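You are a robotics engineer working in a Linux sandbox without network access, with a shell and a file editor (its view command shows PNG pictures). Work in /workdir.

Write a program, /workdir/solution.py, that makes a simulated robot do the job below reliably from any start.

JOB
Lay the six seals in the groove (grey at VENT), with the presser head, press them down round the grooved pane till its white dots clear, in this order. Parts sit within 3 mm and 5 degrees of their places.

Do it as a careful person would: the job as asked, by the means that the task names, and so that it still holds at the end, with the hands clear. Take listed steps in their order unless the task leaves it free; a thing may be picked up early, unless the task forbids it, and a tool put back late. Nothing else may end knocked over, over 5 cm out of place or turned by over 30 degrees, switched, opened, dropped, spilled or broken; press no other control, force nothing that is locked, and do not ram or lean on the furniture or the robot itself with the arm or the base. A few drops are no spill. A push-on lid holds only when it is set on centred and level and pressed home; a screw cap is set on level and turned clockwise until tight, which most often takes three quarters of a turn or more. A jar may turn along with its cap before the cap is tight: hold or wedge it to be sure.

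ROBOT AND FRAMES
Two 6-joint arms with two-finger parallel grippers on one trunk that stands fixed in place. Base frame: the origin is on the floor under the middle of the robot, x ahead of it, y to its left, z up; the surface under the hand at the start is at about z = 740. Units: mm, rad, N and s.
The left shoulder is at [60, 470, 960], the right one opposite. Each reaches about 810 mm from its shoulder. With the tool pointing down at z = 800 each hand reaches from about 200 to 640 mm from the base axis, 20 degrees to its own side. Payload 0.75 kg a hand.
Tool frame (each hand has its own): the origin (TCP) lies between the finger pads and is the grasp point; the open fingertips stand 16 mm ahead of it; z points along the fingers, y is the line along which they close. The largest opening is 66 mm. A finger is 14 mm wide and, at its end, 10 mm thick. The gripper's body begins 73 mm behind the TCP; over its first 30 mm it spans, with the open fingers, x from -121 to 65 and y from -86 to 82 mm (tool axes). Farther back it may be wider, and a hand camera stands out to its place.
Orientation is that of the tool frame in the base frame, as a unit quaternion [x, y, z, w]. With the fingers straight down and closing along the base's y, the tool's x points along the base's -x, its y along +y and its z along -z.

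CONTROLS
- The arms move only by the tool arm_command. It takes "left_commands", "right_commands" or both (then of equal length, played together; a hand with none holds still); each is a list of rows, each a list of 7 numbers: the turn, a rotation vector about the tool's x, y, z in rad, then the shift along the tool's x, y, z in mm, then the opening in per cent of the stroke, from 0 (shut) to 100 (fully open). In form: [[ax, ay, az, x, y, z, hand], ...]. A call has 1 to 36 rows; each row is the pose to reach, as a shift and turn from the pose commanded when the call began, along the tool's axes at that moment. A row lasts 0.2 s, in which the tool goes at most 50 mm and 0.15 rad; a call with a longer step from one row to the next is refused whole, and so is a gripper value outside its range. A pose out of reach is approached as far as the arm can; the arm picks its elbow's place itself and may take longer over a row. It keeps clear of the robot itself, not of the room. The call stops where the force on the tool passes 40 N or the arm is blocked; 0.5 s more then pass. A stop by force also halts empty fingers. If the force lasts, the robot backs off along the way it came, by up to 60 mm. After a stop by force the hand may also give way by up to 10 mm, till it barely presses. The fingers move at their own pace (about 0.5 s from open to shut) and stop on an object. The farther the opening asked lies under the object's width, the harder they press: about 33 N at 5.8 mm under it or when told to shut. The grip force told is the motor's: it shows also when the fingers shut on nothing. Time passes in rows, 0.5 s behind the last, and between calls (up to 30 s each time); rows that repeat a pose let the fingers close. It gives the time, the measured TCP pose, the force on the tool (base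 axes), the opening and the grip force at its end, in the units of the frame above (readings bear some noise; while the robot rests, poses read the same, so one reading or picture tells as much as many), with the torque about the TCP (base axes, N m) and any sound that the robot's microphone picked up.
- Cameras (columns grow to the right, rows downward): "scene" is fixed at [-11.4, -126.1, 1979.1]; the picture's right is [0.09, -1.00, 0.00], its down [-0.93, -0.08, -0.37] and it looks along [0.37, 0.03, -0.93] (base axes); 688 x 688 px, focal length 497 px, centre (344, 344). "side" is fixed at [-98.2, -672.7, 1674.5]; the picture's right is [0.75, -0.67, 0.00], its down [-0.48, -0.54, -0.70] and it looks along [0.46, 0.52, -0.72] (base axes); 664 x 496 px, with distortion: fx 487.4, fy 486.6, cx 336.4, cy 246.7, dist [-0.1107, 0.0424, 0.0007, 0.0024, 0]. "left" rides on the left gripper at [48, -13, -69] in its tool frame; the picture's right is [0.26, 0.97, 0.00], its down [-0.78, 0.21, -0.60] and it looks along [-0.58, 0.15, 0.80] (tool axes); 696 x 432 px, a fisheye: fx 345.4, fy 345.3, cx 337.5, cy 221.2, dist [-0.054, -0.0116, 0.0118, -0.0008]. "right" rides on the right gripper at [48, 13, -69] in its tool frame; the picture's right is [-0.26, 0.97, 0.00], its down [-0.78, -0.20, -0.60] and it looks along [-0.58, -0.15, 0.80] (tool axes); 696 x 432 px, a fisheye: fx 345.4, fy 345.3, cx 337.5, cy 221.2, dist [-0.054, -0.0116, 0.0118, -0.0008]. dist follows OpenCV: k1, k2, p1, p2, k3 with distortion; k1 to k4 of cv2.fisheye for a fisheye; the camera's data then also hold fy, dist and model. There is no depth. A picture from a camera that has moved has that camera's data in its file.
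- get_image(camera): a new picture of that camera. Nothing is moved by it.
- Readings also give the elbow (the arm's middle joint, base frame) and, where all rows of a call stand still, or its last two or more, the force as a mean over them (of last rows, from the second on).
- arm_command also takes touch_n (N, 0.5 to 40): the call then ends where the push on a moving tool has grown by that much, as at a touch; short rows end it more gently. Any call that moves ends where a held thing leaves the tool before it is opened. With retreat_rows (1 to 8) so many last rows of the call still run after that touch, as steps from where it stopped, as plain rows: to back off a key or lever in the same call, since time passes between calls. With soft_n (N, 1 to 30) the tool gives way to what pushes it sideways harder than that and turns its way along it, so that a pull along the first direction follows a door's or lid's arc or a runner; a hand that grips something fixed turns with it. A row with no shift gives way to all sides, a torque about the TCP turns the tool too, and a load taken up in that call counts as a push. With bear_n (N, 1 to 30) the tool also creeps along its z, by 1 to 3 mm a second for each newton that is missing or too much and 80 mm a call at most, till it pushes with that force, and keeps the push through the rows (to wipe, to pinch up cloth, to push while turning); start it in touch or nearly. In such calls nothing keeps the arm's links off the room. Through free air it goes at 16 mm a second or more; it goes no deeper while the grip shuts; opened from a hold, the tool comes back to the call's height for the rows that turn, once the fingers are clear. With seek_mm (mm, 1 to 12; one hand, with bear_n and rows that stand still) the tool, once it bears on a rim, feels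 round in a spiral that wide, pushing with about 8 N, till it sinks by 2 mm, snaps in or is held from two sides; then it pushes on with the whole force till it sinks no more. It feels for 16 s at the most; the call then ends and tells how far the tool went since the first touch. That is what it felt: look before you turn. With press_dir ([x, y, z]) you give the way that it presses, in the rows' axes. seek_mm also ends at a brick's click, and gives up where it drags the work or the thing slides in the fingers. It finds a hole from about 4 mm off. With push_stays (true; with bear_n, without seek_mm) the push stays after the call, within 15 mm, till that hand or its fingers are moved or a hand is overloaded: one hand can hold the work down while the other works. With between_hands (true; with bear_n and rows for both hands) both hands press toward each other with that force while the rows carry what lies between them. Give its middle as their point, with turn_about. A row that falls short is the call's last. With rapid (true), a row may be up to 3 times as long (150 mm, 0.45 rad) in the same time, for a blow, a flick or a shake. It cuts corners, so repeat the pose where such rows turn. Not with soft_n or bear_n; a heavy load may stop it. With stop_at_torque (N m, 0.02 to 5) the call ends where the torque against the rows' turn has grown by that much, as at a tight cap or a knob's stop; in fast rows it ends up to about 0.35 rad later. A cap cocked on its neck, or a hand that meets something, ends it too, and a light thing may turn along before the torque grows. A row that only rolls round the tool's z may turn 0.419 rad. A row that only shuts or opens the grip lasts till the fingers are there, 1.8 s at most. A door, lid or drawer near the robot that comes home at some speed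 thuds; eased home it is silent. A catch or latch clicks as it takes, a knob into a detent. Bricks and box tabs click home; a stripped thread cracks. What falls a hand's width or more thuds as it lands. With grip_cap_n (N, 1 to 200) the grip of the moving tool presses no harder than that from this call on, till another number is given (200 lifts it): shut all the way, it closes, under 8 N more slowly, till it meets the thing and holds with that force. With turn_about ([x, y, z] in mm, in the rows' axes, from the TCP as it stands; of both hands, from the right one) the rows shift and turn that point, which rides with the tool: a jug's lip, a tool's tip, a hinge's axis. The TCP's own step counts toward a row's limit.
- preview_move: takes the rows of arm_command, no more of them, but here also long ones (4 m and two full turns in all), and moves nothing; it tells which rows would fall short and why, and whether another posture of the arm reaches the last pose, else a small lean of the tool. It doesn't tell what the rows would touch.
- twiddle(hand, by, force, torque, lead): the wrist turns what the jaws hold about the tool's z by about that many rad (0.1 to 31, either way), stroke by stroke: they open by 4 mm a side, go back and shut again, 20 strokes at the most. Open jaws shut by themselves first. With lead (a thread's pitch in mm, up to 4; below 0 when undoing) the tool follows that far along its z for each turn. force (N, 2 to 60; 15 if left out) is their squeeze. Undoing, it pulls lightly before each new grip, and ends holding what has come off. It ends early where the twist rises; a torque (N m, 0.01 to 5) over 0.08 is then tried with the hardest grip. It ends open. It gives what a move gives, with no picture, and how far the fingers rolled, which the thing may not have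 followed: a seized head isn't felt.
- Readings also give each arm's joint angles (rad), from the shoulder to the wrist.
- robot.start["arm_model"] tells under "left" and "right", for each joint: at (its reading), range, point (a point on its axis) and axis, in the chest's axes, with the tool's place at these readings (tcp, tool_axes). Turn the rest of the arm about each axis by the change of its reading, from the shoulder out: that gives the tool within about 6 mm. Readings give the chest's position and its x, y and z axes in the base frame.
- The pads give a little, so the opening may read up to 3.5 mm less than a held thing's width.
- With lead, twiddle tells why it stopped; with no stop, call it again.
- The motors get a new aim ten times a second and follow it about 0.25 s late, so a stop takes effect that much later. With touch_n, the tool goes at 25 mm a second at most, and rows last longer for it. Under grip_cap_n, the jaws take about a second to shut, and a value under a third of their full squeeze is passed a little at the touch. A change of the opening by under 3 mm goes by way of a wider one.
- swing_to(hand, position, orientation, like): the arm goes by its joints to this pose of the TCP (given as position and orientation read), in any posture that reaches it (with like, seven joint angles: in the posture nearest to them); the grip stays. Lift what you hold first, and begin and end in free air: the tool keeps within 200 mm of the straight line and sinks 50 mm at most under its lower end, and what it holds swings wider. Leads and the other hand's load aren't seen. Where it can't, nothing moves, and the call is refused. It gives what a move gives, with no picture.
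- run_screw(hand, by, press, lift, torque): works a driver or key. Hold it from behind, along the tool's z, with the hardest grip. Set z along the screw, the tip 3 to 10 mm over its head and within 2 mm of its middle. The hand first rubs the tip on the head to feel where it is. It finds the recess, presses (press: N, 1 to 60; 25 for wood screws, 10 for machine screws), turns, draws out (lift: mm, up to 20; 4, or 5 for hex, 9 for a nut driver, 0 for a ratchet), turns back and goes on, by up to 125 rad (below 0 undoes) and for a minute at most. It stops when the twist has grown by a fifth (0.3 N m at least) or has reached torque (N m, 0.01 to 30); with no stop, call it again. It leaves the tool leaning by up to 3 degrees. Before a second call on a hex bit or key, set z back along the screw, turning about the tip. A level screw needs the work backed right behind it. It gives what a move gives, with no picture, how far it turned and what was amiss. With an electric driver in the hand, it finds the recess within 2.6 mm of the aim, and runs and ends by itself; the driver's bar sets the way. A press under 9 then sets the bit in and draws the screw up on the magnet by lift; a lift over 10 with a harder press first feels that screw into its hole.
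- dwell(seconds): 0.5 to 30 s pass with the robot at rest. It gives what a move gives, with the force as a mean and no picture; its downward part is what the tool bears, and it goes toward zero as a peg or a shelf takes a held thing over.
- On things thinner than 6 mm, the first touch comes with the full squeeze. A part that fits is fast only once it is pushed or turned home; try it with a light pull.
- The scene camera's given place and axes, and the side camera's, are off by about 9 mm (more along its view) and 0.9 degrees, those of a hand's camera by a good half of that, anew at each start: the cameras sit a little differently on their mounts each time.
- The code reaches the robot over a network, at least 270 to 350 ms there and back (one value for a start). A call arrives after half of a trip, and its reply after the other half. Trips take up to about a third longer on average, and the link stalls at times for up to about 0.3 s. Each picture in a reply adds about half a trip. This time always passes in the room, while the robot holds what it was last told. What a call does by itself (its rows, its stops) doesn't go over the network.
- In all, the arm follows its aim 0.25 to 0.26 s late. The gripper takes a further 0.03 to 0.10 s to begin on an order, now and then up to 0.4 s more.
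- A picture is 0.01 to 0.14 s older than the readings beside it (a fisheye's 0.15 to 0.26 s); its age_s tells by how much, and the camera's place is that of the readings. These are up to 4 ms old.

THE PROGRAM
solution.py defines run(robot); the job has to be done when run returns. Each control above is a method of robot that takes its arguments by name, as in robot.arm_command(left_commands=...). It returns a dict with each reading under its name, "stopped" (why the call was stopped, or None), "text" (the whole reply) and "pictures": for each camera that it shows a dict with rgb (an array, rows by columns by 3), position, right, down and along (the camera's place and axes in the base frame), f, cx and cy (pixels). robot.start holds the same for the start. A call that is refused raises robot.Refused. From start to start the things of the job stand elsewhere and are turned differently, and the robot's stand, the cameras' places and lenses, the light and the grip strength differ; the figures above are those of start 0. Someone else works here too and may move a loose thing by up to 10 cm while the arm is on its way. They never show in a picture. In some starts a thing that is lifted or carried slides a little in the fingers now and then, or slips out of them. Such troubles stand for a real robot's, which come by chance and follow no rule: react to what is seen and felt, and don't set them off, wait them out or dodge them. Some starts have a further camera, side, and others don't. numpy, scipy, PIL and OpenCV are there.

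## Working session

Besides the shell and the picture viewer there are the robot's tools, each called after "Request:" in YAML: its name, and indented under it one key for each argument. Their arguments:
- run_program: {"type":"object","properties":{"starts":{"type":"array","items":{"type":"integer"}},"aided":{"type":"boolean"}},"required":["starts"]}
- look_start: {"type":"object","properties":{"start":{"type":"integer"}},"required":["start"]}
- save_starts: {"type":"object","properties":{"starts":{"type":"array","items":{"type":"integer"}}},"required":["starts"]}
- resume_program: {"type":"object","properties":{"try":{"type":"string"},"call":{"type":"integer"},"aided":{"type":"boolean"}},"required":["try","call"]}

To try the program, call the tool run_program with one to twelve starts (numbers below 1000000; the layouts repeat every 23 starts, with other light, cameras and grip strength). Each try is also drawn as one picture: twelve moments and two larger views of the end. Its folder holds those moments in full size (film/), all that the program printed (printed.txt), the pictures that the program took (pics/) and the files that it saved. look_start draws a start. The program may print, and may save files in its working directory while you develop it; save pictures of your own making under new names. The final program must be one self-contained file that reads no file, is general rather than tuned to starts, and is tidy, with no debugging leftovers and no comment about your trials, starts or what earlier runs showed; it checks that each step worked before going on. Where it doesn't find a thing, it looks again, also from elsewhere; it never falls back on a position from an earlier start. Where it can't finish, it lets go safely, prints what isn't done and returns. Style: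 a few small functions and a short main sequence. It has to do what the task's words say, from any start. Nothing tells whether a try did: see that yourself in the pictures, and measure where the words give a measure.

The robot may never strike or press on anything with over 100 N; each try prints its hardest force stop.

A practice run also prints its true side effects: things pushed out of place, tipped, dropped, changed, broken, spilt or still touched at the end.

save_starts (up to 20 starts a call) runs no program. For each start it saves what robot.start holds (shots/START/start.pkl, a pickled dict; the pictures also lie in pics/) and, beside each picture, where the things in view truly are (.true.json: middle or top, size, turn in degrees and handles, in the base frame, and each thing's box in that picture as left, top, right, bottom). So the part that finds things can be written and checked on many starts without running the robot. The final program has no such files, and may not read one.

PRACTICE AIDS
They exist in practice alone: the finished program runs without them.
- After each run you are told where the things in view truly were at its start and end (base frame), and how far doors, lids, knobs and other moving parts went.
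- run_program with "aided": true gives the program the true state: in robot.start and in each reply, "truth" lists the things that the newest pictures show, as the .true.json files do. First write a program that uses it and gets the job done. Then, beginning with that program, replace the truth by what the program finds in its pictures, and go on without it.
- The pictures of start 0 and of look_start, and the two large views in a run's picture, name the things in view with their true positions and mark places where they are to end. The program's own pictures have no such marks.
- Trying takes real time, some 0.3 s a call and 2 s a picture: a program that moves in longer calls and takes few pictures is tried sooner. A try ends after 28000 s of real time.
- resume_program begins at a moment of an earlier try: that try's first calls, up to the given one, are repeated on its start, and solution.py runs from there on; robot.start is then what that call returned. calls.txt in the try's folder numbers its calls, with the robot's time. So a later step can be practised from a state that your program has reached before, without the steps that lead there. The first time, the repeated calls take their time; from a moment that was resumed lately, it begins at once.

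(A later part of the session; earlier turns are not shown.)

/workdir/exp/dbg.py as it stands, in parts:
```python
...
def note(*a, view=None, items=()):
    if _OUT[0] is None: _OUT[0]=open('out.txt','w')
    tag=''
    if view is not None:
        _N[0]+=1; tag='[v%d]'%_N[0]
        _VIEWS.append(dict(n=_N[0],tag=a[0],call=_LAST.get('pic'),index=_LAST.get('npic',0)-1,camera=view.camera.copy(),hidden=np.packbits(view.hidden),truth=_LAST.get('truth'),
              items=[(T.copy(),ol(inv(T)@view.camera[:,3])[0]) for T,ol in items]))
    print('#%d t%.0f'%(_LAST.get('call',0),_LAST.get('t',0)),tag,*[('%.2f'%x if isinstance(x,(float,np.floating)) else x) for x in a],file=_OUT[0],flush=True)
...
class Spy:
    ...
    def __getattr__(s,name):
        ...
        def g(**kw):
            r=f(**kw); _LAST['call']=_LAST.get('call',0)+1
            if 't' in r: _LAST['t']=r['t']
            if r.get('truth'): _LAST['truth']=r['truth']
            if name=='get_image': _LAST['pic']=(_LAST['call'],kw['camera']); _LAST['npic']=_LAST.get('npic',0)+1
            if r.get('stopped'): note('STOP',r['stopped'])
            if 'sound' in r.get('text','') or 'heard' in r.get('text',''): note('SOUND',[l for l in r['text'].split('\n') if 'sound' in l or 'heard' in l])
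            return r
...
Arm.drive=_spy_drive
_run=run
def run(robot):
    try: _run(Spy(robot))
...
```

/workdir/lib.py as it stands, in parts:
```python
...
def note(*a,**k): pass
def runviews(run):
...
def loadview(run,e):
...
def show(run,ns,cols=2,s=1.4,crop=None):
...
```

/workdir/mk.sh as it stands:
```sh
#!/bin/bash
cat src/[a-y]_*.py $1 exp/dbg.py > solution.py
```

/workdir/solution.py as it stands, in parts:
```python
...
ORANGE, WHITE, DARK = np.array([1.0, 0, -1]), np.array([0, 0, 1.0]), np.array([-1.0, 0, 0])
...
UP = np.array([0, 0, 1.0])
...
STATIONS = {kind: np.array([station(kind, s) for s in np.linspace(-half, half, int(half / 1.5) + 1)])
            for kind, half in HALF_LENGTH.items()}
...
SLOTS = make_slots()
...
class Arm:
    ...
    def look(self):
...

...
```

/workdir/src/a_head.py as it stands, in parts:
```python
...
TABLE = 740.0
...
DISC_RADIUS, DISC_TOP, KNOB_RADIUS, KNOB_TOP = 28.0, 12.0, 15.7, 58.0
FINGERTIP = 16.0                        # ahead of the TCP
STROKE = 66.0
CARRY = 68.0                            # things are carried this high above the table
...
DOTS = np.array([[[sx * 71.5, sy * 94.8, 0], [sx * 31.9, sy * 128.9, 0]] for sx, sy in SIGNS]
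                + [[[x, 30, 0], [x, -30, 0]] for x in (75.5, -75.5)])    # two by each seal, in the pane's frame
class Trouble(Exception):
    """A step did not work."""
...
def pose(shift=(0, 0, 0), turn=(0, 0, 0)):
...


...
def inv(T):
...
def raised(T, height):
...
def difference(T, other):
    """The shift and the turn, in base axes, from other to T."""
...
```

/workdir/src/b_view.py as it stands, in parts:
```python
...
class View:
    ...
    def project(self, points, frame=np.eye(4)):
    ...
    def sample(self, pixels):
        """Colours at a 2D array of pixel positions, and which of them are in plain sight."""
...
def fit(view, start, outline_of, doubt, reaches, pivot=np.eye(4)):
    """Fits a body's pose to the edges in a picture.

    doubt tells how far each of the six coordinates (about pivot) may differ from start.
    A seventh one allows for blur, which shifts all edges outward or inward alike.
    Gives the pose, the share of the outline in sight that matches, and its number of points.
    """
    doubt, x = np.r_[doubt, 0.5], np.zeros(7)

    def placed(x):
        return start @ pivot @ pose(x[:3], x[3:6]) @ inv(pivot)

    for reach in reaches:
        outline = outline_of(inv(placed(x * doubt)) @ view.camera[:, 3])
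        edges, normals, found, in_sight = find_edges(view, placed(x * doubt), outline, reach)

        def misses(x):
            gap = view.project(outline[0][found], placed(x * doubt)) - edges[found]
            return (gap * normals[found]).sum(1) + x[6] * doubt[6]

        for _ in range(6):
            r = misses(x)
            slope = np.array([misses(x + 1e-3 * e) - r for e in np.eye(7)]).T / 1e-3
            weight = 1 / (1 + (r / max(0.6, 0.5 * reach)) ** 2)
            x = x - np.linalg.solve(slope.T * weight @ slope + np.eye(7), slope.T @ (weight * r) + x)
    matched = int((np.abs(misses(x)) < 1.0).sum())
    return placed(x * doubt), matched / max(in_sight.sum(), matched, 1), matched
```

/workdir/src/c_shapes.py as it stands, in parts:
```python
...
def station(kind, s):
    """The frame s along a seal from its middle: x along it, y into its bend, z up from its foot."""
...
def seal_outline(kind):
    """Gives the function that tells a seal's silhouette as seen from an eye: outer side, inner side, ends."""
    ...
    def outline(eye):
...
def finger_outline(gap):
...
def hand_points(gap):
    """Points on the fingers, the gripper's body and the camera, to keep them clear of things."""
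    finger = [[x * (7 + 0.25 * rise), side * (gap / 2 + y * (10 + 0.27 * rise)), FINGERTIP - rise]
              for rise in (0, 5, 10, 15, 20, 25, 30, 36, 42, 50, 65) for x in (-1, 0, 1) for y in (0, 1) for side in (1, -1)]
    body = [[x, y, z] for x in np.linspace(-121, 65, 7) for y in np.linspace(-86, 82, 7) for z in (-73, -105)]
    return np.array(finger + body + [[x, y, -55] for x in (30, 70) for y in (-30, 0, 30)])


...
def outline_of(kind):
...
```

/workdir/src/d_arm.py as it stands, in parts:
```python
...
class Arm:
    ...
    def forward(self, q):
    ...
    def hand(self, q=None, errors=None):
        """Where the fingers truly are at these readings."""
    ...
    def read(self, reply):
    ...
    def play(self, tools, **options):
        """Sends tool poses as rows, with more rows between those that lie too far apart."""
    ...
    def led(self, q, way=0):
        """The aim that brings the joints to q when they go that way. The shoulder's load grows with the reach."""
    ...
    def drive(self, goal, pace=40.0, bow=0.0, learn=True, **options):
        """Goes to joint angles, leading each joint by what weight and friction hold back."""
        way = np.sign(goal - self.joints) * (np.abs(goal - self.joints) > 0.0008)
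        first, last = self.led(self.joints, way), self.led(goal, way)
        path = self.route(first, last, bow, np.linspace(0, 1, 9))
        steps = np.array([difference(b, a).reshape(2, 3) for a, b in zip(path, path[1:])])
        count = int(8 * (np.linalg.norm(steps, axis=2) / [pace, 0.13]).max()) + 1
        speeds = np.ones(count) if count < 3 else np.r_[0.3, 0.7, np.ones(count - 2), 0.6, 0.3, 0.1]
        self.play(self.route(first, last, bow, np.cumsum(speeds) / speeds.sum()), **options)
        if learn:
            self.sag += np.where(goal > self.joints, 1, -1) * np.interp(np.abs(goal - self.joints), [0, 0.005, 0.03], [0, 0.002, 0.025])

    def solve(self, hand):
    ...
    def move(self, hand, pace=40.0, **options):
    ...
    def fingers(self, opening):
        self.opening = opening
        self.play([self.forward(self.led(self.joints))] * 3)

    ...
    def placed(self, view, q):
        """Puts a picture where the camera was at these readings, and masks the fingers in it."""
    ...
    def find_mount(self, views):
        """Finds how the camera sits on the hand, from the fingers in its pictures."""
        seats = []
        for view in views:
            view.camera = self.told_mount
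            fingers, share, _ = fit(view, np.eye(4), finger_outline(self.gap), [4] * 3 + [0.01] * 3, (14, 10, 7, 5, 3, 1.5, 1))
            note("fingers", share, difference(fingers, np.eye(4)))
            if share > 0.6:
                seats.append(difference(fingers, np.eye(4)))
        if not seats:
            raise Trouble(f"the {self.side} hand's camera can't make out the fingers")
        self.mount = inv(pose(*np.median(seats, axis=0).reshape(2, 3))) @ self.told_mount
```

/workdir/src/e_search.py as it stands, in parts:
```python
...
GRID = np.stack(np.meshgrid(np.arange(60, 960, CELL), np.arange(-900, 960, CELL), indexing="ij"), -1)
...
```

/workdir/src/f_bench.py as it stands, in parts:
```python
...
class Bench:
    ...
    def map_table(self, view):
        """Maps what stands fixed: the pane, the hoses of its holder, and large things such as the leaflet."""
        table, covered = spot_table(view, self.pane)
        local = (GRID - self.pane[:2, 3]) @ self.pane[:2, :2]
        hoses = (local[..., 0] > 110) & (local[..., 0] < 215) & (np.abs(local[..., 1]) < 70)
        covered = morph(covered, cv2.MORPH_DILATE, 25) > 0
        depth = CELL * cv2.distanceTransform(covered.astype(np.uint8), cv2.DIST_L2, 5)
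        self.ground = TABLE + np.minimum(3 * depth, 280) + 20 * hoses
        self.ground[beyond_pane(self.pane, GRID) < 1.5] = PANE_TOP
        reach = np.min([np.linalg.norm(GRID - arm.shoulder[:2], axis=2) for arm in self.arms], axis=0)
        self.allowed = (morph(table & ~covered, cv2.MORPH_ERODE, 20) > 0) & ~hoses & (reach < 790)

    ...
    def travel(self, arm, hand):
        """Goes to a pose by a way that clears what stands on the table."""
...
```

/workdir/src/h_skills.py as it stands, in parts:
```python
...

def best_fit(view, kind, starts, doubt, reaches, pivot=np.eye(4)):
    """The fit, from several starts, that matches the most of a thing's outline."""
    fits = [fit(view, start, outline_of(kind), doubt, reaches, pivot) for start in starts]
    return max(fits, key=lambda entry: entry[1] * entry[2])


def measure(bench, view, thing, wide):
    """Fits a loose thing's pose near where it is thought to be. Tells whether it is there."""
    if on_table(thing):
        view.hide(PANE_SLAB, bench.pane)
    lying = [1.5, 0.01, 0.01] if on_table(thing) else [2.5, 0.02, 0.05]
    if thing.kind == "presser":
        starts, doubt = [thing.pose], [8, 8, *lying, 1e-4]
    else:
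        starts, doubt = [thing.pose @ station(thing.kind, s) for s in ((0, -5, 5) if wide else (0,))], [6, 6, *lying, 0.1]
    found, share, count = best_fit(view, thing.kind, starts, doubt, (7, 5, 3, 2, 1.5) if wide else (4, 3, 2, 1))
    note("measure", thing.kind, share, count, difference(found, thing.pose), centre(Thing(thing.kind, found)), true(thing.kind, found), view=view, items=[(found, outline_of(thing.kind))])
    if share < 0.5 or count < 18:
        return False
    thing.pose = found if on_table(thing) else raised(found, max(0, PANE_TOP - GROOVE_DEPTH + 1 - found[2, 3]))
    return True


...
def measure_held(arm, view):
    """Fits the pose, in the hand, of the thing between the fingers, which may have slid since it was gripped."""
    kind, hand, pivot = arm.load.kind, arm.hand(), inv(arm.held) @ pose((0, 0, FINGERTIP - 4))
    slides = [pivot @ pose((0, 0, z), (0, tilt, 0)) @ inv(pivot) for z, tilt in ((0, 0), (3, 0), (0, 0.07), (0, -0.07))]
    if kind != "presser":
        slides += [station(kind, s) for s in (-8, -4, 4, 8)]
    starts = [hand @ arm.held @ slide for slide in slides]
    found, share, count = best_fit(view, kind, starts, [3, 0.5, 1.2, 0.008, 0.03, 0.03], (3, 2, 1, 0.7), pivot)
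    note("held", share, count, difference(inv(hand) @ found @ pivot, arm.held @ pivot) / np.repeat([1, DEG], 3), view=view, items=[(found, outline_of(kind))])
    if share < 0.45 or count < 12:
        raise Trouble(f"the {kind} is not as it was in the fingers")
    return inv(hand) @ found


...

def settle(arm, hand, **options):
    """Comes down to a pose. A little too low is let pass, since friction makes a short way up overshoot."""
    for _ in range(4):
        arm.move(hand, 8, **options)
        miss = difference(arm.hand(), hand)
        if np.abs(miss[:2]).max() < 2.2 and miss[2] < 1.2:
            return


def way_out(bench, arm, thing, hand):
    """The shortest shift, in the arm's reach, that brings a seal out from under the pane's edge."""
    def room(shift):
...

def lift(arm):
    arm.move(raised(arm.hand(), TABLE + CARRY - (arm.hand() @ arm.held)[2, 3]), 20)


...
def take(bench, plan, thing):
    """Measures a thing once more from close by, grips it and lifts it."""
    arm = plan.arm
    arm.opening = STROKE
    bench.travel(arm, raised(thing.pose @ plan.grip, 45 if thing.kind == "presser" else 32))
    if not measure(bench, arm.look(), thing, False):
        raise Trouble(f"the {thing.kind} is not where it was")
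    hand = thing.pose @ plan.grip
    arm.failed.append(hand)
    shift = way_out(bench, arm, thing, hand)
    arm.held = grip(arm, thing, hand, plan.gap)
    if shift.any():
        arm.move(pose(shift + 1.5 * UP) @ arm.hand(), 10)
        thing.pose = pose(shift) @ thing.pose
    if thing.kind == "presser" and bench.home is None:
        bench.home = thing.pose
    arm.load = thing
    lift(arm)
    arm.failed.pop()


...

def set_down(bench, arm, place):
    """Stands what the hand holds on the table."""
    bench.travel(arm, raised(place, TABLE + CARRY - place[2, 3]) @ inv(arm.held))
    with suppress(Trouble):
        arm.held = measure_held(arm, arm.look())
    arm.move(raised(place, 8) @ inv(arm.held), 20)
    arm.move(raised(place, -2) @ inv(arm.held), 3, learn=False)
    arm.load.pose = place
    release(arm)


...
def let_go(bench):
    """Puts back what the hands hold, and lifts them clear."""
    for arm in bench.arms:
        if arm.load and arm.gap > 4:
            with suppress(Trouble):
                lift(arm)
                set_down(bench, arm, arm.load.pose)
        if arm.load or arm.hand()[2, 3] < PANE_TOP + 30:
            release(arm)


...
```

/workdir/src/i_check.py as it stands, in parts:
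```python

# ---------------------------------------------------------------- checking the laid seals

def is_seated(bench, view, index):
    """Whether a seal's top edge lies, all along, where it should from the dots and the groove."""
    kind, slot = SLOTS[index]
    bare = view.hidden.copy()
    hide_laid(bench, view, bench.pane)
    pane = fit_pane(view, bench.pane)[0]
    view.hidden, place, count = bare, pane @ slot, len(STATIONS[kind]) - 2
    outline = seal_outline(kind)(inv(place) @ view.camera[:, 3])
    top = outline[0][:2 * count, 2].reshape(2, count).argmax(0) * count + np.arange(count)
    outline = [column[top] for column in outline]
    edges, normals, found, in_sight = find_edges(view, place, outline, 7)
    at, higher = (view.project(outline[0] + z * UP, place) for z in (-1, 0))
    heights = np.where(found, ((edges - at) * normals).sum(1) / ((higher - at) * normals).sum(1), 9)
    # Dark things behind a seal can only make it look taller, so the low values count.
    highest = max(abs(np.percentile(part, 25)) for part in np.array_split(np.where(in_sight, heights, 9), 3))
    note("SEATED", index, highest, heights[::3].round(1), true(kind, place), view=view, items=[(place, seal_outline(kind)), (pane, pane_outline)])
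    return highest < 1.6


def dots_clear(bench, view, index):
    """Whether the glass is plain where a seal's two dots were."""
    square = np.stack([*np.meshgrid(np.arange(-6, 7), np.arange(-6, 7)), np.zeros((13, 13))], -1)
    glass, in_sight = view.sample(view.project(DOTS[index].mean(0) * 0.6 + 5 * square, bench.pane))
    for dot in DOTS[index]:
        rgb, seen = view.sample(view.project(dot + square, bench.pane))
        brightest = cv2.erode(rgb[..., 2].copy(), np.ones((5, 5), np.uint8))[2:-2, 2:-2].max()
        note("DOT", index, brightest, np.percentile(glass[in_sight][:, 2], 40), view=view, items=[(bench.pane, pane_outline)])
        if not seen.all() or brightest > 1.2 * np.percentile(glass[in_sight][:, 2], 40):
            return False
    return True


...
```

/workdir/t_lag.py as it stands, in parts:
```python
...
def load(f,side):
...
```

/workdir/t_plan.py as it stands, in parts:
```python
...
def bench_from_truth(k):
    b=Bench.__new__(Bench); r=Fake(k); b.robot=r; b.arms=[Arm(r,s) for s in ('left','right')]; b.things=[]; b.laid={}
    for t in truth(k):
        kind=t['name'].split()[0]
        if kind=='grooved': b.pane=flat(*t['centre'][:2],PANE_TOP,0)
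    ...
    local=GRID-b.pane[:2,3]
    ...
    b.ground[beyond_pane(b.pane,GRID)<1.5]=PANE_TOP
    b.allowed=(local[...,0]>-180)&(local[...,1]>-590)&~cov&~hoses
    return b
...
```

```bash
cd /workdir && export OMP_NUM_THREADS=1 OPENBLAS_NUM_THREADS=1 && cp -r src src_bak3 && python - <<'E'
import re
def sub(f,a,b,n=1):
    s=open(f).read(); assert s.count(a)>=1,(f,a); open(f,'w').write(s.replace(a,b) if n==0 else s.replace(a,b,n))
# platform keep-out
sub('src/f_bench.py','''        """Maps what stands fixed: the pane, the hoses of its holder, and large things such as the leaflet."""''','''        """Maps what stands fixed: the pane, its holder's hoses, large things such as the leaflet, and the robot."""''')
sub('src/f_bench.py','''        self.allowed = (morph''','''        self.ground[GRID[..., 0] < PLATFORM_FRONT] = PLATFORM_TOP
        self.ground[reach < 90] = 1100
        self.allowed = (morph''')
sub('src/a_head.py','''FINGERTIP = 16.0 ''','''PLATFORM_FRONT, PLATFORM_TOP = 178.0, 838.0     # of the robot's own body, with the room it keeps round it
FINGERTIP = 16.0 ''')
sub('src/c_shapes.py','''    body = [[x, y, z] for x in np.linspace(-121, 65, 7) for y in np.linspace(-86, 82, 7) for z in (-73, -105)]''','''    body = [[x, y, z] for x in np.linspace(-121, 65, 7) for y in np.linspace(-86, 82, 7) for z in (-73, -105)
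            if min(abs(x), abs(y)) < 36]''')
sub('t_plan.py','''    b.allowed=''','''    b.ground[GRID[...,0]<PLATFORM_FRONT]=PLATFORM_TOP; b.ground[np.min([np.linalg.norm(GRID-a.shoulder[:2],axis=2) for a in b.arms],axis=0)<90]=1100
    b.allowed=''')
# drive
sub('src/d_arm.py','''        if learn:
            self.sag += np.where(goal > self.joints, 1, -1) * np.interp(np.abs(goal - self.joints), [0, 0.005, 0.03], [0, 0.002, 0.025])
''','''        short = goal - self.joints
        if np.abs(short).max() > 0.12:
            raise Trouble(f"the {self.side} arm is held back")
        if learn:
            self.sag = np.clip(self.sag + np.sign(short) * np.interp(np.abs(short), [0, 0.005, 0.03], [0, 0.002, 0.025]), -0.06, 0.06)
''')
sub('src/d_arm.py','''        self.play([self.forward(self.led(self.joints))] * 3)''','''        self.play([self.aim] * 3)''')
sub('src/d_arm.py','''            fingers, share, _ = fit(view, np.eye(4), finger_outline(self.gap), [4] * 3 + [0.01] * 3, (14, 10, 7, 5, 3, 1.5, 1))
''','''            starts = [pose(shift) for shift in (np.zeros(3), *7 * np.eye(3), *-7 * np.eye(3))]
            fingers, share, _ = best_fit(view, starts, finger_outline(self.gap), [4] * 3 + [0.01] * 3, (14, 10, 7, 5, 3, 1.5, 1))
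''')
sub('src/h_skills.py','''def best_fit(view, kind, starts, doubt, reaches, pivot=np.eye(4)):
    """The fit, from several starts, that matches the most of a thing's outline."""
    fits = [fit(view, start, outline_of(kind), doubt, reaches, pivot) for start in starts]
    return max(fits, key=lambda entry: entry[1] * entry[2])


''','')
sub('src/b_view.py','''    return placed(x * doubt), matched / max(in_sight.sum(), matched, 1), matched
''','''    return placed(x * doubt), matched / max(in_sight.sum(), matched, 1), matched


def best_fit(view, starts, *how):
    """The fit, from several starts, that matches the most of an outline."""
    return max((fit(view, start, *how) for start in starts), key=lambda found: found[1] * found[2])
''')
sub('src/h_skills.py','best_fit(view, thing.kind, starts, doubt,','best_fit(view, starts, outline_of(thing.kind), doubt,')
sub('src/h_skills.py','best_fit(view, kind, starts, [3,','best_fit(view, starts, outline_of(kind), [3,')
sub('src/h_skills.py','''def settle(arm, hand, **options):
    """Comes down to a pose. A little too low is let pass, since friction makes a short way up overshoot."""
    for _ in range(4):
        arm.move(hand, 8, **options)
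        miss = difference(arm.hand(), hand)
        if np.abs(miss[:2]).max() < 2.2 and miss[2] < 1.2:
            return
''','''def settle(arm, hand, **options):
    """Comes down to a pose. A little too low is let pass, since friction makes a short way up overshoot."""
    arm.move(hand, 8, **options)
    for _ in range(3):
        miss = difference(arm.hand(), hand)
        if np.abs(miss[:2]).max() < 2.2 and miss[2] < 1.2:
            return
        arm.move(hand, 8)
    if np.abs(difference(arm.hand(), hand)[:3]).max() > 6:
        raise Trouble(f"the {arm.side} hand does not get to its place")
''')
E
grep -h "   drive" runs/019_*/out.txt runs/021_start{29,33,35,37,39}/out.txt | python -c "
import sys,re,numpy as np
D=[np.abs(np.array(re.search(r'dq \[([^\]]*)\]',l)[1].split(),float)) for l in sys.stdin]
D=np.array(D); print(len(D),np.percentile(D,[50,99,99.9,100],axis=0))"
(python t_plan.py 0 1 2 3 4 5 6 7 8 9 10 11 > /tmp/p1.txt &  python t_plan.py 12 13 14 15 16 17 18 19 20 21 22 > /tmp/p2.txt; wait); cat /tmp/p1.txt /tmp/p2.txt
```

```text
2412 [[ 1.     3.     4.     3.     4.     4.   ]
 [14.    31.    28.    32.    19.    29.   ]
 [21.589 59.246 43.589 47.178 27.589 50.123]
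 [26.    68.    51.    69.    42.    77.   ]]
0 17s 2:l c2.3 x19 lean0 gap20 | stage(312,3) l c3.4 x-3 lean-24 gap36 | stage(312,3) r c3.1 x0 lean0 gap36
1 10s 3:l c1.9 x-19 lean-12 gap36 | stage(312,3) r c3.1 x0 lean0 gap36
2 8s 3:l c3.0 x27 lean-12 gap36
3 45s 1:l c2.9 x-27 lean-12 gap36 | stage(312,3) r c3.0 x0 lean0 gap36 | stage(333,-18) l c4.1 x-19 lean-24 gap36 | stage(312,3) r c3.0 x0 lean0 gap36
4 9s 3:l c1.5 x19 lean11 gap36 | stage(270,3) r c3.0 x0 lean0 gap36
5 59s 1:l c2.3 x-27 lean-12 gap36 | stage(333,3) r c3.4 x3 lean-24 gap36 | stage(312,3) r c3.1 x0 lean0 gap36
6 25s stage(312,3) l c3.6 x-7 lean-35 gap36 | stage(459,465) l c7.2 x-53 lean-24 gap26 | stage(312,3) r c3.1 x0 lean0 gap36
7 28s 1:l c2.4 x-27 lean-12 gap36 | stage(312,3) r c3.0 x0 lean0 gap36 | stage(459,402) l c5.3 x37 lean-35 gap26 | stage(312,3) r c3.1 x0 lean0 gap36
8 16s stage(333,3) r c3.5 x3 lean-35 gap36 | stage(312,3) r c3.0 x0 lean0 gap36
9 7s 
10 41s 1:l c2.3 x-27 lean-12 gap36 | stage(333,-18) l c4.0 x19 lean-24 gap36 | stage(312,3) r c3.1 x0 lean0 gap36
11 5s 
12 36s 1:l c2.4 x-27 lean-12 gap36 | stage(333,3) l c3.6 x-11 lean-24 gap36 | stage(312,3) r c3.0 x0 lean0 gap36
13 10s stage(270,3) r c3.1 x0 lean0 gap36
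14 9s 3:l c1.7 x19 lean11 gap26 | stage(312,3) r c3.1 x0 lean0 gap36
15 11s 2:l c1.1 x-19 lean0 gap26 | 3:l c2.0 x-23 lean11 gap26
16 19s 2:l c1.9 x27 lean-12 gap36 | stage(312,3) r c3.5 x0 lean-35 gap36
17 44s 1:l c2.4 x-27 lean-12 gap36 | stage(333,3) r c4.7 x23 lean-35 gap36 | stage(312,3) r c3.0 x0 lean0 gap36
18 10s stage(270,3) r c3.1 x0 lean0 gap36
19 30s stage(333,3) l c3.8 x11 lean-35 gap36 | stage(270,3) r c3.0 x0 lean0 gap36
20 6s 
21 5s 
22 28s 1:l c2.4 x-27 lean-12 gap36 | 2:l c1.1 x7 lean-12 gap36 | stage(312,3) r c3.3 x0 lean-24 gap36 | stage(312,3) r c3.0 x0 lean0 gap36
```

```bash
cd /workdir && export OMP_NUM_THREADS=1 OPENBLAS_NUM_THREADS=1 && cat > sub.py <<'E'
def sub(f,a,b,n=1):
    f='/workdir/src/'+f if '/' not in f else f
    s=open(f).read(); assert s.count(a)>=1,(f,a); open(f,'w').write(s.replace(a,b) if n==0 else s.replace(a,b,n))
E
python - <<'E'
from sub import sub
sub('h_skills.py','''    slides = [pivot @ pose((0, 0, z), (0, tilt, 0)) @ inv(pivot) for z, tilt in ((0, 0), (3, 0), (0, 0.07), (0, -0.07))]
    if kind != "presser":
        slides += [station(kind, s) for s in (-8, -4, 4, 8)]
    starts = [hand @ arm.held @ slide for slide in slides]
    found, share, count = best_fit(view, starts, outline_of(kind), [3, 0.5, 1.2, 0.008, 0.03, 0.03], (3, 2, 1, 0.7), pivot)
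''','''    small = [(0, 0, 0), (0, 3, 0), (0, 0, 0.07), (0, 0, -0.07), (-8, 0, 0), (-4, 0, 0), (4, 0, 0), (8, 0, 0)]
    large = list(itertools.product((0, -6, 6), (0, 4), np.arange(-4, 5) * 0.09))
    for slides in (small, small + large):
        starts = [hand @ arm.held @ station(kind, along) @ pivot @ pose((0, 0, down), (0, tilt, 0)) @ inv(pivot)
                  for along, down, tilt in slides if kind != "presser" or not along]
        found, share, count = best_fit(view, starts, outline_of(kind), [3, 0.5, 1.2, 0.008, 0.03, 0.03], (3, 2, 1, 0.7), pivot)
        if share > 0.7:
            break
''')
sub('h_skills.py','''def lift(arm):
    arm.move(raised(arm.hand(), TABLE + CARRY - (arm.hand() @ arm.held)[2, 3]), 20)''','''def lift(arm, height=CARRY):
    arm.move(raised(arm.hand(), TABLE + height - (arm.hand() @ arm.held)[2, 3]), 20)''')
sub('h_skills.py','''def set_down(bench, arm, place):
    """Stands what the hand holds on the table."""
    bench.travel(arm, raised(place, TABLE + CARRY - place[2, 3]) @ inv(arm.held))''','''def set_down(bench, arm, place, height=CARRY):
    """Stands what the hand holds on the table."""
    bench.travel(arm, raised(place, TABLE + height - place[2, 3]) @ inv(arm.held))''')
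sub('h_skills.py','''    """Puts back what the hands hold, and lifts them clear."""
    for arm in bench.arms:
        if arm.load and arm.gap > 4:
            with suppress(Trouble):
                lift(arm)
                set_down(bench, arm, arm.load.pose)
''','''    """Puts back what the hands hold, by a high way since it may hang askew, and lifts them clear."""
    for arm in bench.arms:
        for height in (CARRY + 40, CARRY):
            if arm.load and arm.gap > 4:
                with suppress(Trouble):
                    lift(arm, height)
                    set_down(bench, arm, arm.load.pose, height)
''')
sub('i_check.py','''def is_seated(bench, view, index):
    """Whether a seal's top edge lies, all along, where it should from the dots and the groove."""
''','''def colour_at(view, points, frame):
    return np.median(view.sample(view.project(np.reshape(points, (1, -1, 3)), frame))[0][0], axis=0)


def glass_colour(view, pane, index):
    return colour_at(view, 0.6 * DOTS[index].mean(0) + 5 * SQUARE, pane)


def is_seated(bench, view, index):
    """Whether a seal of the right shade hides the orange groove, and its top edge lies all along where it should."""
''')
sub('i_check.py','''    outline = seal_outline(kind)(inv(place)''','''    foot, top = (colour_at(view, STATIONS[kind][:, :3, 3] + z * UP, place) / glass_colour(view, pane, index)[1] for z in (5, 15))
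    note("SHADE", index, foot @ ORANGE, top[1])
    if foot @ ORANGE > 0.28 or (top[1] > 0.55) != (kind == "vent"):
        return False
    outline = seal_outline(kind)(inv(place)''')
sub('i_check.py','''    top = outline[0][:2 * count, 2].reshape(2, count).argmax(0) * count + np.arange(count)
    outline = [column[top] for column in outline]''','''    upper = outline[0][:2 * count, 2].reshape(2, count).argmax(0) * count + np.arange(count)
    outline = [column[upper] for column in outline]''')
sub('i_check.py','''    square = np.stack([*np.meshgrid(np.arange(-6, 7), np.arange(-6, 7)), np.zeros((13, 13))], -1)
    glass, in_sight = view.sample(view.project(DOTS[index].mean(0) * 0.6 + 5 * square, bench.pane))
''','')
sub('i_check.py','dot + square','dot + SQUARE')
sub('i_check.py','np.percentile(glass[in_sight][:, 2], 40)','glass_colour(view, bench.pane, index)[2]',0)
sub('i_check.py','''# ---------------------------------------------------------------- checking the laid seals
''','''# ---------------------------------------------------------------- checking the laid seals

SQUARE = np.stack([*np.meshgrid(np.arange(-6, 7), np.arange(-6, 7)), np.zeros((13, 13))], -1)

''')
E
cat > t_col.py <<'E'
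import re
from lib import *
res={}
for run in sorted(glob.glob('runs/019_*')+glob.glob('runs/021_*')):
    E=runviews(run)
    for l in open(run+'/out.txt'):
        m=re.search(r'\[v(\d+)\] SEATED (\d)',l)
        if m:
            n=int(m[1]); index=int(m[2]); kind=SLOTS[index][0]; v=loadview(run,E[n]); place=E[n]['items'][0][0]; pane=E[n]['items'][1][0]
            foot, top = (colour_at(v, STATIONS[kind][:, :3, 3] + z * UP, place) / glass_colour(v, pane, index)[1] for z in (5, 15))
            res.setdefault('empty' if (run[-2:],n)==('39',72) else kind,[]).append([foot@ORANGE,top[1]])
        m=re.search(r'\[v(\d+)\] DOT (\d) (\S+) (\S+)',l)
        if m:
            n=int(m[1]); v=loadview(run,E[n]); r=float(m[3])/glass_colour(v,E[n]['items'][0][0],int(m[2]))[2]
            res.setdefault('dot' if r>1.2 else 'clear',[]).append([r,float(m[3])/float(m[4])])
for k,r in res.items(): print(k,len(r),np.min(r,0),np.median(r,0),np.max(r,0))
E
python t_col.py; grep -h " held " runs/019_*/out.txt runs/021_*/out.txt | awk '{print $5}' | sort -n | awk '{a[NR]=$1} END{print NR, a[1],a[2],a[3],a[5],a[10],a[20],a[int(NR/4)],a[int(NR/2)]}'; grep -n " held 0.[0-5]" runs/021_*/out.txt
```

```text
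corner 106 [0.   0.22] [0.03 0.28] [0.06 0.31]
straight 24 [-0.    0.28] [0.03 0.29] [0.04 0.31]
vent 26 [-0.09  0.81] [0.04 0.84] [0.08 0.86]
clear 131 [0.9  0.91] [0.95 0.96] [1.14 1.16]
empty 1 [0.45 1.07] [0.45 1.07] [0.45 1.07]
dot 7 [1.27 1.07] [1.47 1.44] [1.52 1.53]
350 in in in in 0.13 0.56 0.68 0.82
runs/021_start29/out.txt:323:#279 t700 [v85] held 0.55 36 [-0.91 -0.28 -0.68 -0.04  1.89  0.36]
runs/021_start33/out.txt:377:#322 t763 [v94] held 0.31 20 [ 2.02  0.51 -1.58 -0.13 -6.6   0.83]
runs/021_start33/out.txt:517:#448 t1027 [v125] held 0.56 38 [-0.5  -0.39  0.49 -0.01  0.76  0.26]
runs/021_start35/out.txt:466:#409 t999 [v126] held 0.56 33 [-0.07 -0.3  -0.04  0.07 -4.86 -0.25]
runs/021_start35/out.txt:473:#415 t1009 [v127] held 0.53 31 [-0.25 -0.26  0.39 -0.   -5.34  0.02]
runs/021_start36/out.txt:330:#274 t622 [v85] held 0.56 38 [-1.27 -0.28  0.45 -0.05  0.45  0.7 ]
runs/021_start37/out.txt:304:#262 t602 [v82] held 0.55 31 [-0.65  0.12 -0.14 -0.26  0.27  0.06]
runs/021_start37/out.txt:311:#268 t612 [v83] held 0.52 28 [-0.4   0.11 -0.83 -0.44 -2.77  0.1 ]
runs/021_start39/out.txt:116:#93 t244 [v31] held 0.34 22 [ 1.24 -0.77 -0.05 -0.11 -1.29  4.91]
runs/021_start39/out.txt:120:#97 t253 [v32] held 0.42 28 [-1.53 -0.26  0.95 -0.09  1.19  4.93]
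runs/021_start39/out.txt:546:#476 t1116 [v139] held 0.13 7 [-1.93 -0.37  3.47 -0.02  0.27 -0.13]
```

```bash
cd /workdir && export OMP_NUM_THREADS=1 OPENBLAS_NUM_THREADS=1 && python - <<'E'
from sub import sub
sub('i_check.py','''    return np.median(view.sample(view.project(np.reshape(points, (1, -1, 3)), frame))[0][0], axis=0)
''','''    rgb, seen = view.sample(view.project(np.reshape(points, (1, -1, 3)), frame))
    return np.median(rgb[seen] if seen.any() else rgb[0], axis=0)
''')
sub('h_skills.py','if share > 0.7:\n            break','if share > 0.6:\n            break')
E
python t_col.py; sed -n 100,122p runs/021_start39/out.txt | cut -c1-200; sed -n 365,380p runs/021_start33/out.txt | cut -c1-200;  python -c "
from lib import *
show('runs/021_start39',[31,32,139],2)"
```

```text
corner 106 [0.   0.21] [0.03 0.28] [0.06 0.31]
straight 24 [-0.    0.28] [0.03 0.29] [0.04 0.3 ]
vent 26 [-0.09  0.81] [0.04 0.84] [0.08 0.86]
clear 132 [0.89 0.91] [0.94 0.96] [1.13 1.16]
empty 1 [0.44 1.05] [0.44 1.05] [0.44 1.05]
dot 6 [1.29 1.3 ] [1.44 1.46] [1.5  1.53]
#80 t214     drive l [446. 173. 858.] bow 0 err [1.5 0.4 5.1] [-0.2 -0.3  0.3] way [ -171  -596  1144   740 -1043 -2820] dq [ -2 -10  -3  -9   5  12] lag [ -1 -27  12  19 -14 -19] F [11 -8 -3] w 65.80
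#81 t214 [v27] pane 0.84 70 [ 1.57  0.03 -0.13 -0.   -0.    0.  ]
#81 t214 [v28] SEATED 1 0.15 [0.2 0.3 0.1 0.1 0.1 0.2 0.2 0.1 0.  0.3 0.  0.  0.2 0.2 0.3 0.6] TRUE [471.0, 111.0, 774.0] yaw -136.0 tilt 0 z [766.0, 781.0]
#81 t214  === SLOT 2
#82 t224     drive l [459. 397. 863.] bow 0 err [ 0.4 -2.7  1.8] [-1.  -0.3 -0.4] way [-395  -28  -76 -525  535 1649] dq [ -1  -5   1  19  -3 -19] lag [ -1 -18  -1  -8  -1  11] F [ 1  0 -6] w 65.80
#83 t224  spot [('corner', array([446., 418., 740.]))]
#83 t224 [v29] measure corner 1.00 110 [ 2.11  0.75 -0.39 -0.    0.    0.05] [447.6  418.28 739.56] TRUE [444.0, 419.0, 748.0] yaw -173.0 tilt 0 z [740.0, 755.0]
#83 t224  PLAN corner left 2.68 [34.  9. 22.] lean 0.00 36.00 [348. 352. 766.]
#84 t228     drive l [480. 418. 790.] bow 0 err [-2.5 -0.7 -2.7] [-0.2  0.2  0. ] way [ -54  193  -44  -14 -141   11] dq [ 1  2  9  4 -8 -2] lag [ -3  15 -10  -8  -2   8] F [-8  1  3] w 65.80
#85 t228 [v30] measure corner 1.00 86 [-0.91  0.62  1.29  0.    0.   -0.  ] [446.71 418.91 740.86] TRUE [444.0, 419.0, 748.0] yaw -173.0 tilt 0 z [740.0, 755.0]
#86 t231     drive l [482. 420. 787.] bow 0.00 err [ 0.3  0.1 -1.1] [-0.   0.1  0.1] way [-1  6 -4 -6 -6  1] dq [ 0  4 -2  1  0  0] lag [-2 12 -4 -6 -5  3] F [-8  1  3] w 35.80
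#87 t233     drive l [480. 419. 760.] bow 0.00 err [-1.5 -0.5 -2.4] [ 0.1  0.6 -0. ] way [  0  55   7  -1 -63   0] dq [ 1  7 -3  1  7  0] lag [ -1   8   9  -4 -12   3] F [-3  0  4] w 35.80
#88 t235  gripped 12.00 [-0.93 -0.55 -2.3 ]
#89 t236     drive l [486. 420. 763.] bow 0.00 err [ 1.6 -0.2  1.3] [-0.  -0.2  0.2] way [ -3   5 -17   0  12  -3] dq [ 0 -1 -4  0  1  2] lag [-2 12  0 -4 -3 -2] F [-10   0   2] w 12.00
#90 t238     drive l [486. 420. 827.] bow 0.00 err [ 0.1 -0.2 -0.1] [-0.2 -0.5 -0. ] way [   0 -136  -24    0  160    0] dq [  0  -5   8   2 -13  -2] lag [  0 -24 -11  -6  11   4] F [ 0  0 -7] w 10.60
#92 t244     drive l [351. 304. 827.] bow 0 err [ 0.7  1.3 -0.4] [ 0.3 -0.3 -0.2] way [  422  -244   411   -12  -169 -2042] dq [  0   0   2 -12  -4   5] lag [  2 -18   1   5   4  -5] F [ 9 -4 -4] w 10
#93 t244 [v31] held 0.34 22 [ 1.24 -0.77 -0.05 -0.11 -1.29  4.91]
#93 t244  TROUBLE the corner is not as it was in the fingers
#94 t247     drive l [351. 304. 827.] bow 0.00 err [-0.5  0.5  0.2] [ 0.1  0.  -0.1] way [0 0 0 0 0 0] dq [ 0 -1  1 -2  2  0] lag [ 0  0 -4  5  4  1] F [-3  1 -3] w 10.60
#96 t253     drive l [484. 419. 828.] bow 0 err [ 0.1 -0.9  0.8] [-0.6  0.2  0.2] way [-424  246 -416   27  181 2033] dq [-3  0 -3 13  6 -7] lag [ 0 13 -6 -6  2 12] F [-11   0   2] w 10.60
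#97 t253 [v32] held 0.42 28 [-1.53 -0.26  0.95 -0.09  1.19  4.93]
#98 t257  STOP stopped in row 6 (left hand): the held thing left the tool; the commanded pose is now the measured one
#100 t260     drive l [487. 421. 825.] bow 0.00 err [0.3 0.5 2. ] [ 0.3 -0.2 -0. ] way [   0 -104  -21    0  125   -1] dq [ 2 -5  0 -8  2  6] lag [ -1 -22  -8   3   4  -1] F [ 0  0 -7] w 13.10
#312 t744     drive r [ 592. -134.  874.] bow 0 err [-3.2 -0.9  3.4] [ 0.4 -0.6  0.2] way [ -21   95 -258   38  179  -51] dq [  1 -21  32  -1 -25   0] lag [ -4  30 -41 -15  21   7] F [-14  -8   1] w 6
#313 t744  spot [('presser', array([ 651., -111.,  740.]))]
#313 t744 [v92] measure presser 0.84 75 [ 1.63  0.39 -2.47  0.   -0.01  0.  ] [ 652.63 -110.61  737.53] TRUE [655.0, -111.0, 769.0] yaw 142.0 tilt 0 z [740.0, 798.0]
#313 t744  PLAN presser right 3.75 [-8. -5. 34.] lean 36.00 55.40 [312.   3. 740.]
#314 t750     drive r [ 641. -113.  816.] bow 0 err [-2.9  2.  -0.7] [ 0.3  0.  -0.1] way [ -20  301 -380   21   85  -36] dq [  5  -7  17   0 -13   8] lag [ -8  31 -52 -16  30  -1] F [-19 -12   1] w 6
#315 t750 [v93] measure presser 0.77 60 [-0.88  0.01  0.5   0.   -0.    0.  ] [ 651.75 -110.59  738.02] TRUE [655.0, -111.0, 769.0] yaw 142.0 tilt 0 z [740.0, 798.0]
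#316 t752     drive r [ 643. -114.  796.] bow 0.00 err [-0.   1.6 -1.8] [-0.5  0.4  0.4] way [ -4  32   1  -2 -35  -4] dq [  2  13 -24   3  22 -10] lag [ -7  15 -18 -24  -3  12] F [-14  -9   5] w 55.8
#317 t755     drive r [ 644. -113.  775.] bow 0.00 err [1.  2.4 3.4] [ 0.5 -0.3 -0.1] way [ -2  36  17  -6 -65  13] dq [ 2 -1 -6  3 -1  4] lag [ -8  20 -11 -25   2  12] F [4 2 4] w 55.80
#318 t756     drive r [ 643. -115.  772.] bow 0.00 err [-0.1  0.2 -0.3] [-0.2 -0.1 -0.1] way [-2  1  6 -3  1 -4] dq [ 2  1  0 -9  0  8] lag [ -8  18 -14 -15   9  -1] F [-6 -4  3] w 55.80
#319 t757  gripped 31.30 [0.34 1.25 1.89]
#320 t760     drive r [ 643. -114.  842.] bow 0.00 err [-0.4  0.5 -1.6] [0.3 0.1 0. ] way [   0 -118  -11    8  129  -10] dq [-1  1  3  8 -5 -3] lag [ -5 -39 -29 -21  14   6] F [  7   4 -10] w 31.30
#321 t763     drive r [308.   3. 846.] bow 0 err [3.2 4.2 1.9] [ 0.3 -1.  -0.2] way [ 679 -430  812 -791  -92 1295] dq [  2   9 -16 -29   7  24] lag [ -5 -32   0   7  -3 -13] F [ 6 14 -8] w 31.30
#322 t763 [v94] held 0.31 20 [ 2.02  0.51 -1.58 -0.13 -6.6   0.83]
#323 t766     drive r [305.  -2. 784.] bow 0.00 err [ 0.8 -0.8 -0.2] [-0.3 -0.6  0. ] way [  -2  123   26 -176  -93  210] dq [  2   1   2 -20   7  15] lag [-10  16  -5  22  -6 -24] F [0 1 3] w 31.30
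#324 t768     drive r [305.  -3. 774.] bow 0.00 err [ 0.2 -1.3 -0.1] [-0.4  0.1  0.2] way [ -2  23  -4 -18 -18  27] dq [ -2  -2   2  11   1 -16] lag [ -7  19 -17   7  -4  -4] F [ -4 -10   4] w 31.30
#326 t772     drive r [304.  -1. 829.] bow 0.00 err [0.2 2.1 5.3] [ 0.4 -0.  -0.2] way [   0 -114   -1  175   68 -199] dq [ 1 -7 -7 10  5 -7] lag [ -7 -22  -9  12  -2 -20] F [ 3  2 -7] w 44.00
```

View /workdir/v/a.png

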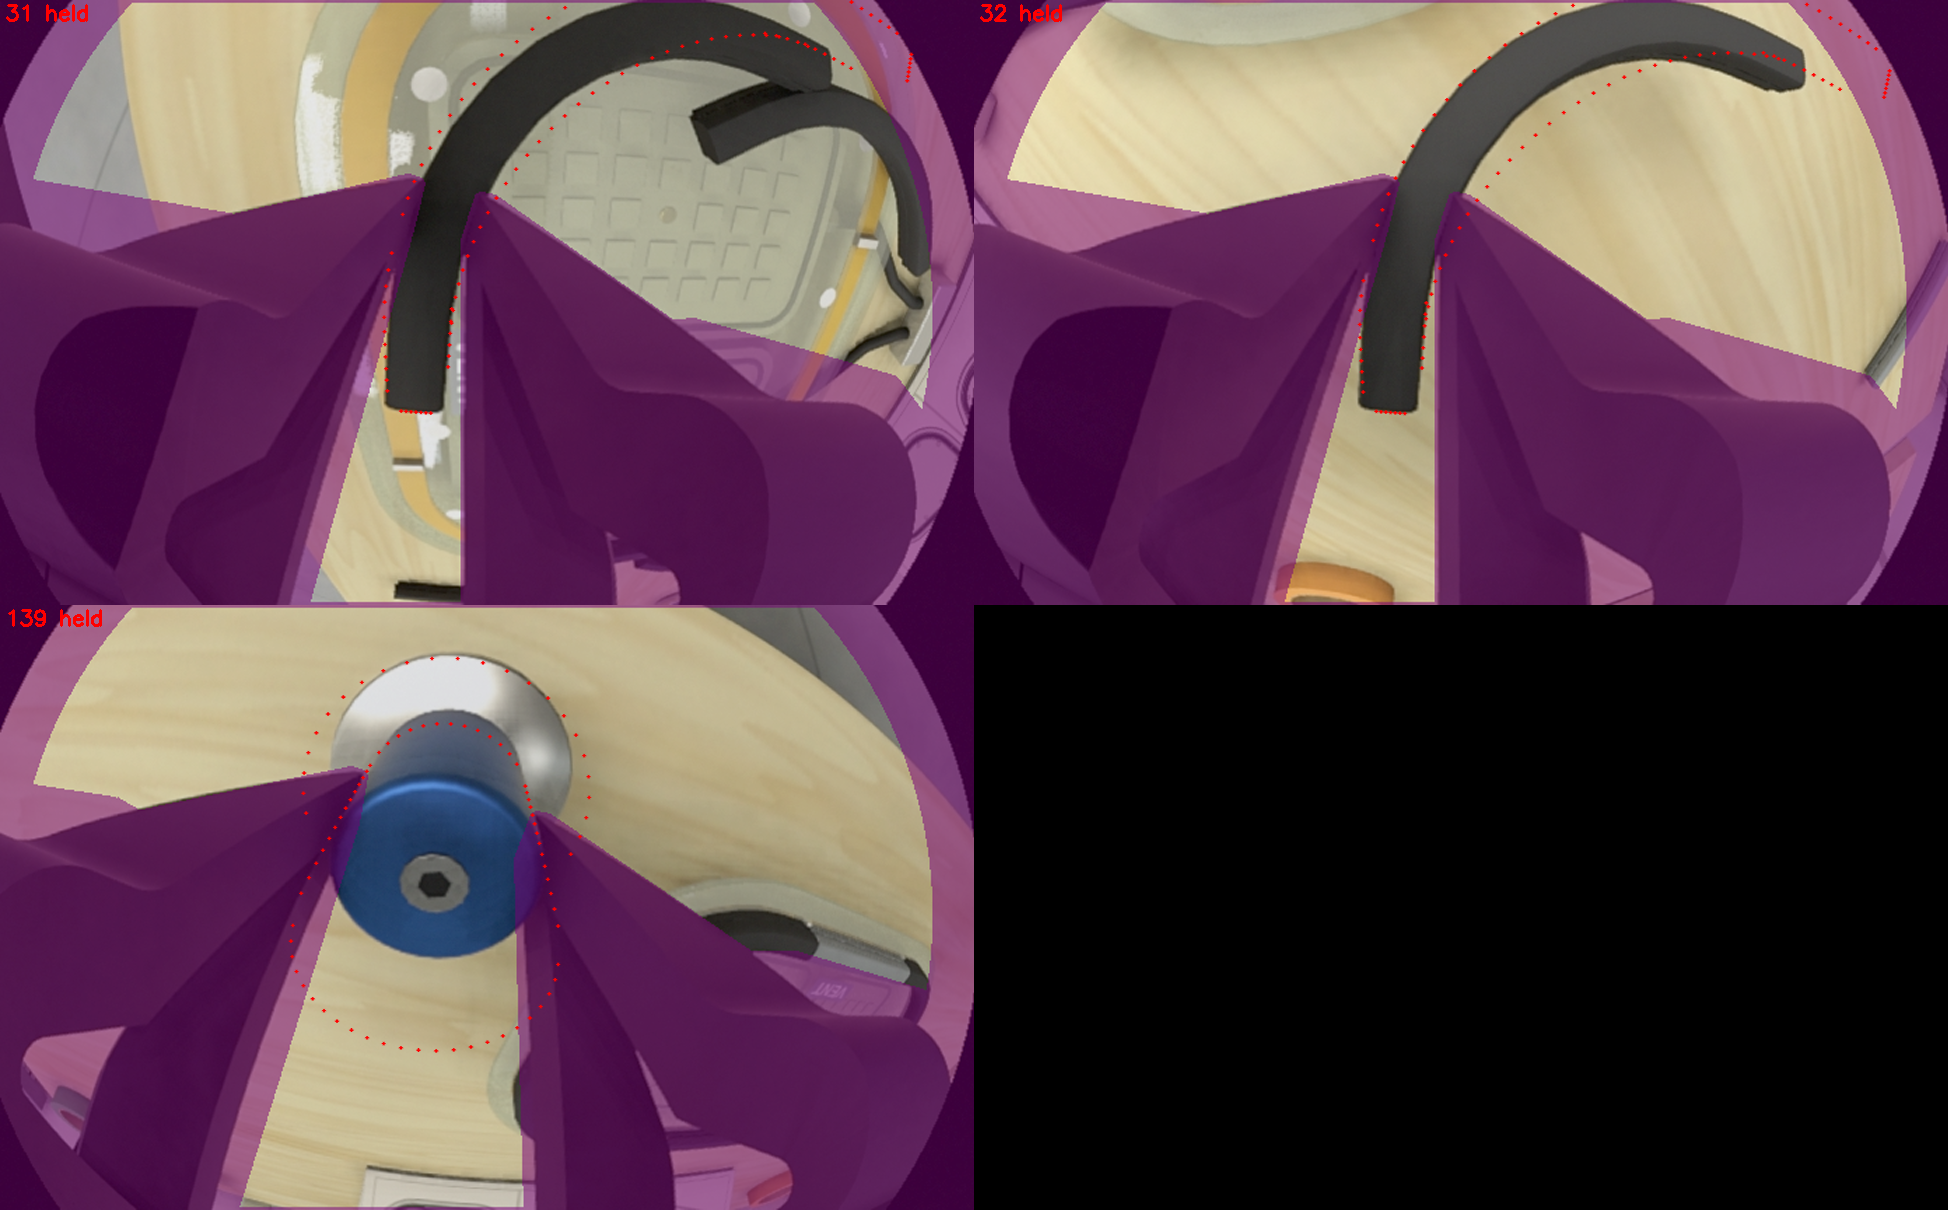

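```bash
cd /workdir && export OMP_NUM_THREADS=1 OPENBLAS_NUM_THREADS=1 && python - <<'E'
from sub import sub
sub('h_skills.py','''    large = list(itertools.product((0, -6, 6), (0, 4), np.arange(-4, 5) * 0.09))
''','''    large = list(itertools.product((0, -6, 6), (0, 4, 8, 13, 18), np.arange(-4, 5) * 0.09))
''')
sub('h_skills.py','''        raise Trouble(f"the {kind} is not as it was in the fingers")
    return inv(hand) @ found
''','''        raise Trouble(f"the {kind} can't be made out in the fingers")
    held = inv(hand) @ found
    slid = difference(held @ pivot, arm.held @ pivot)
    if slid[2] > 4.5 or abs(slid[4]) > 0.17:
        arm.held = held
        raise Trouble(f"the {kind} has slid in the fingers")
    return held
''')
sub('h_skills.py','''    lift(arm)
    arm.failed.pop()
''','''    lift(arm)
    measure_held(arm, arm.look())
    arm.failed.pop()
''')
sub('h_skills.py','''"""Measures a thing once more from close by, grips it and lifts it."""''','''"""Measures a thing once more from close by, grips it, lifts it and checks the hold."""''')
sub('exp/dbg.py',"truth=_LAST.get('truth'),","truth=_LAST.get('truth'),extra=_LAST.get('extra'),")
sub('exp/dbg.py',"_run=run\n","""_mh=measure_held
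def measure_held(arm,view):
    _LAST['extra']=(arm.load.kind,arm.hand(),arm.held.copy(),arm.gap)
    return _mh(arm,view)
_run=run
""")
sub('exp/dbg.py',"note('STOP',r['stopped'])","note('STOP',r['stopped'],r.get('left_wrist_force'),r.get('right_wrist_force'))")
E
./mk.sh exp/none.py && python -c "import ast;ast.parse(open('solution.py').read())"
```

```text
(no output)
```

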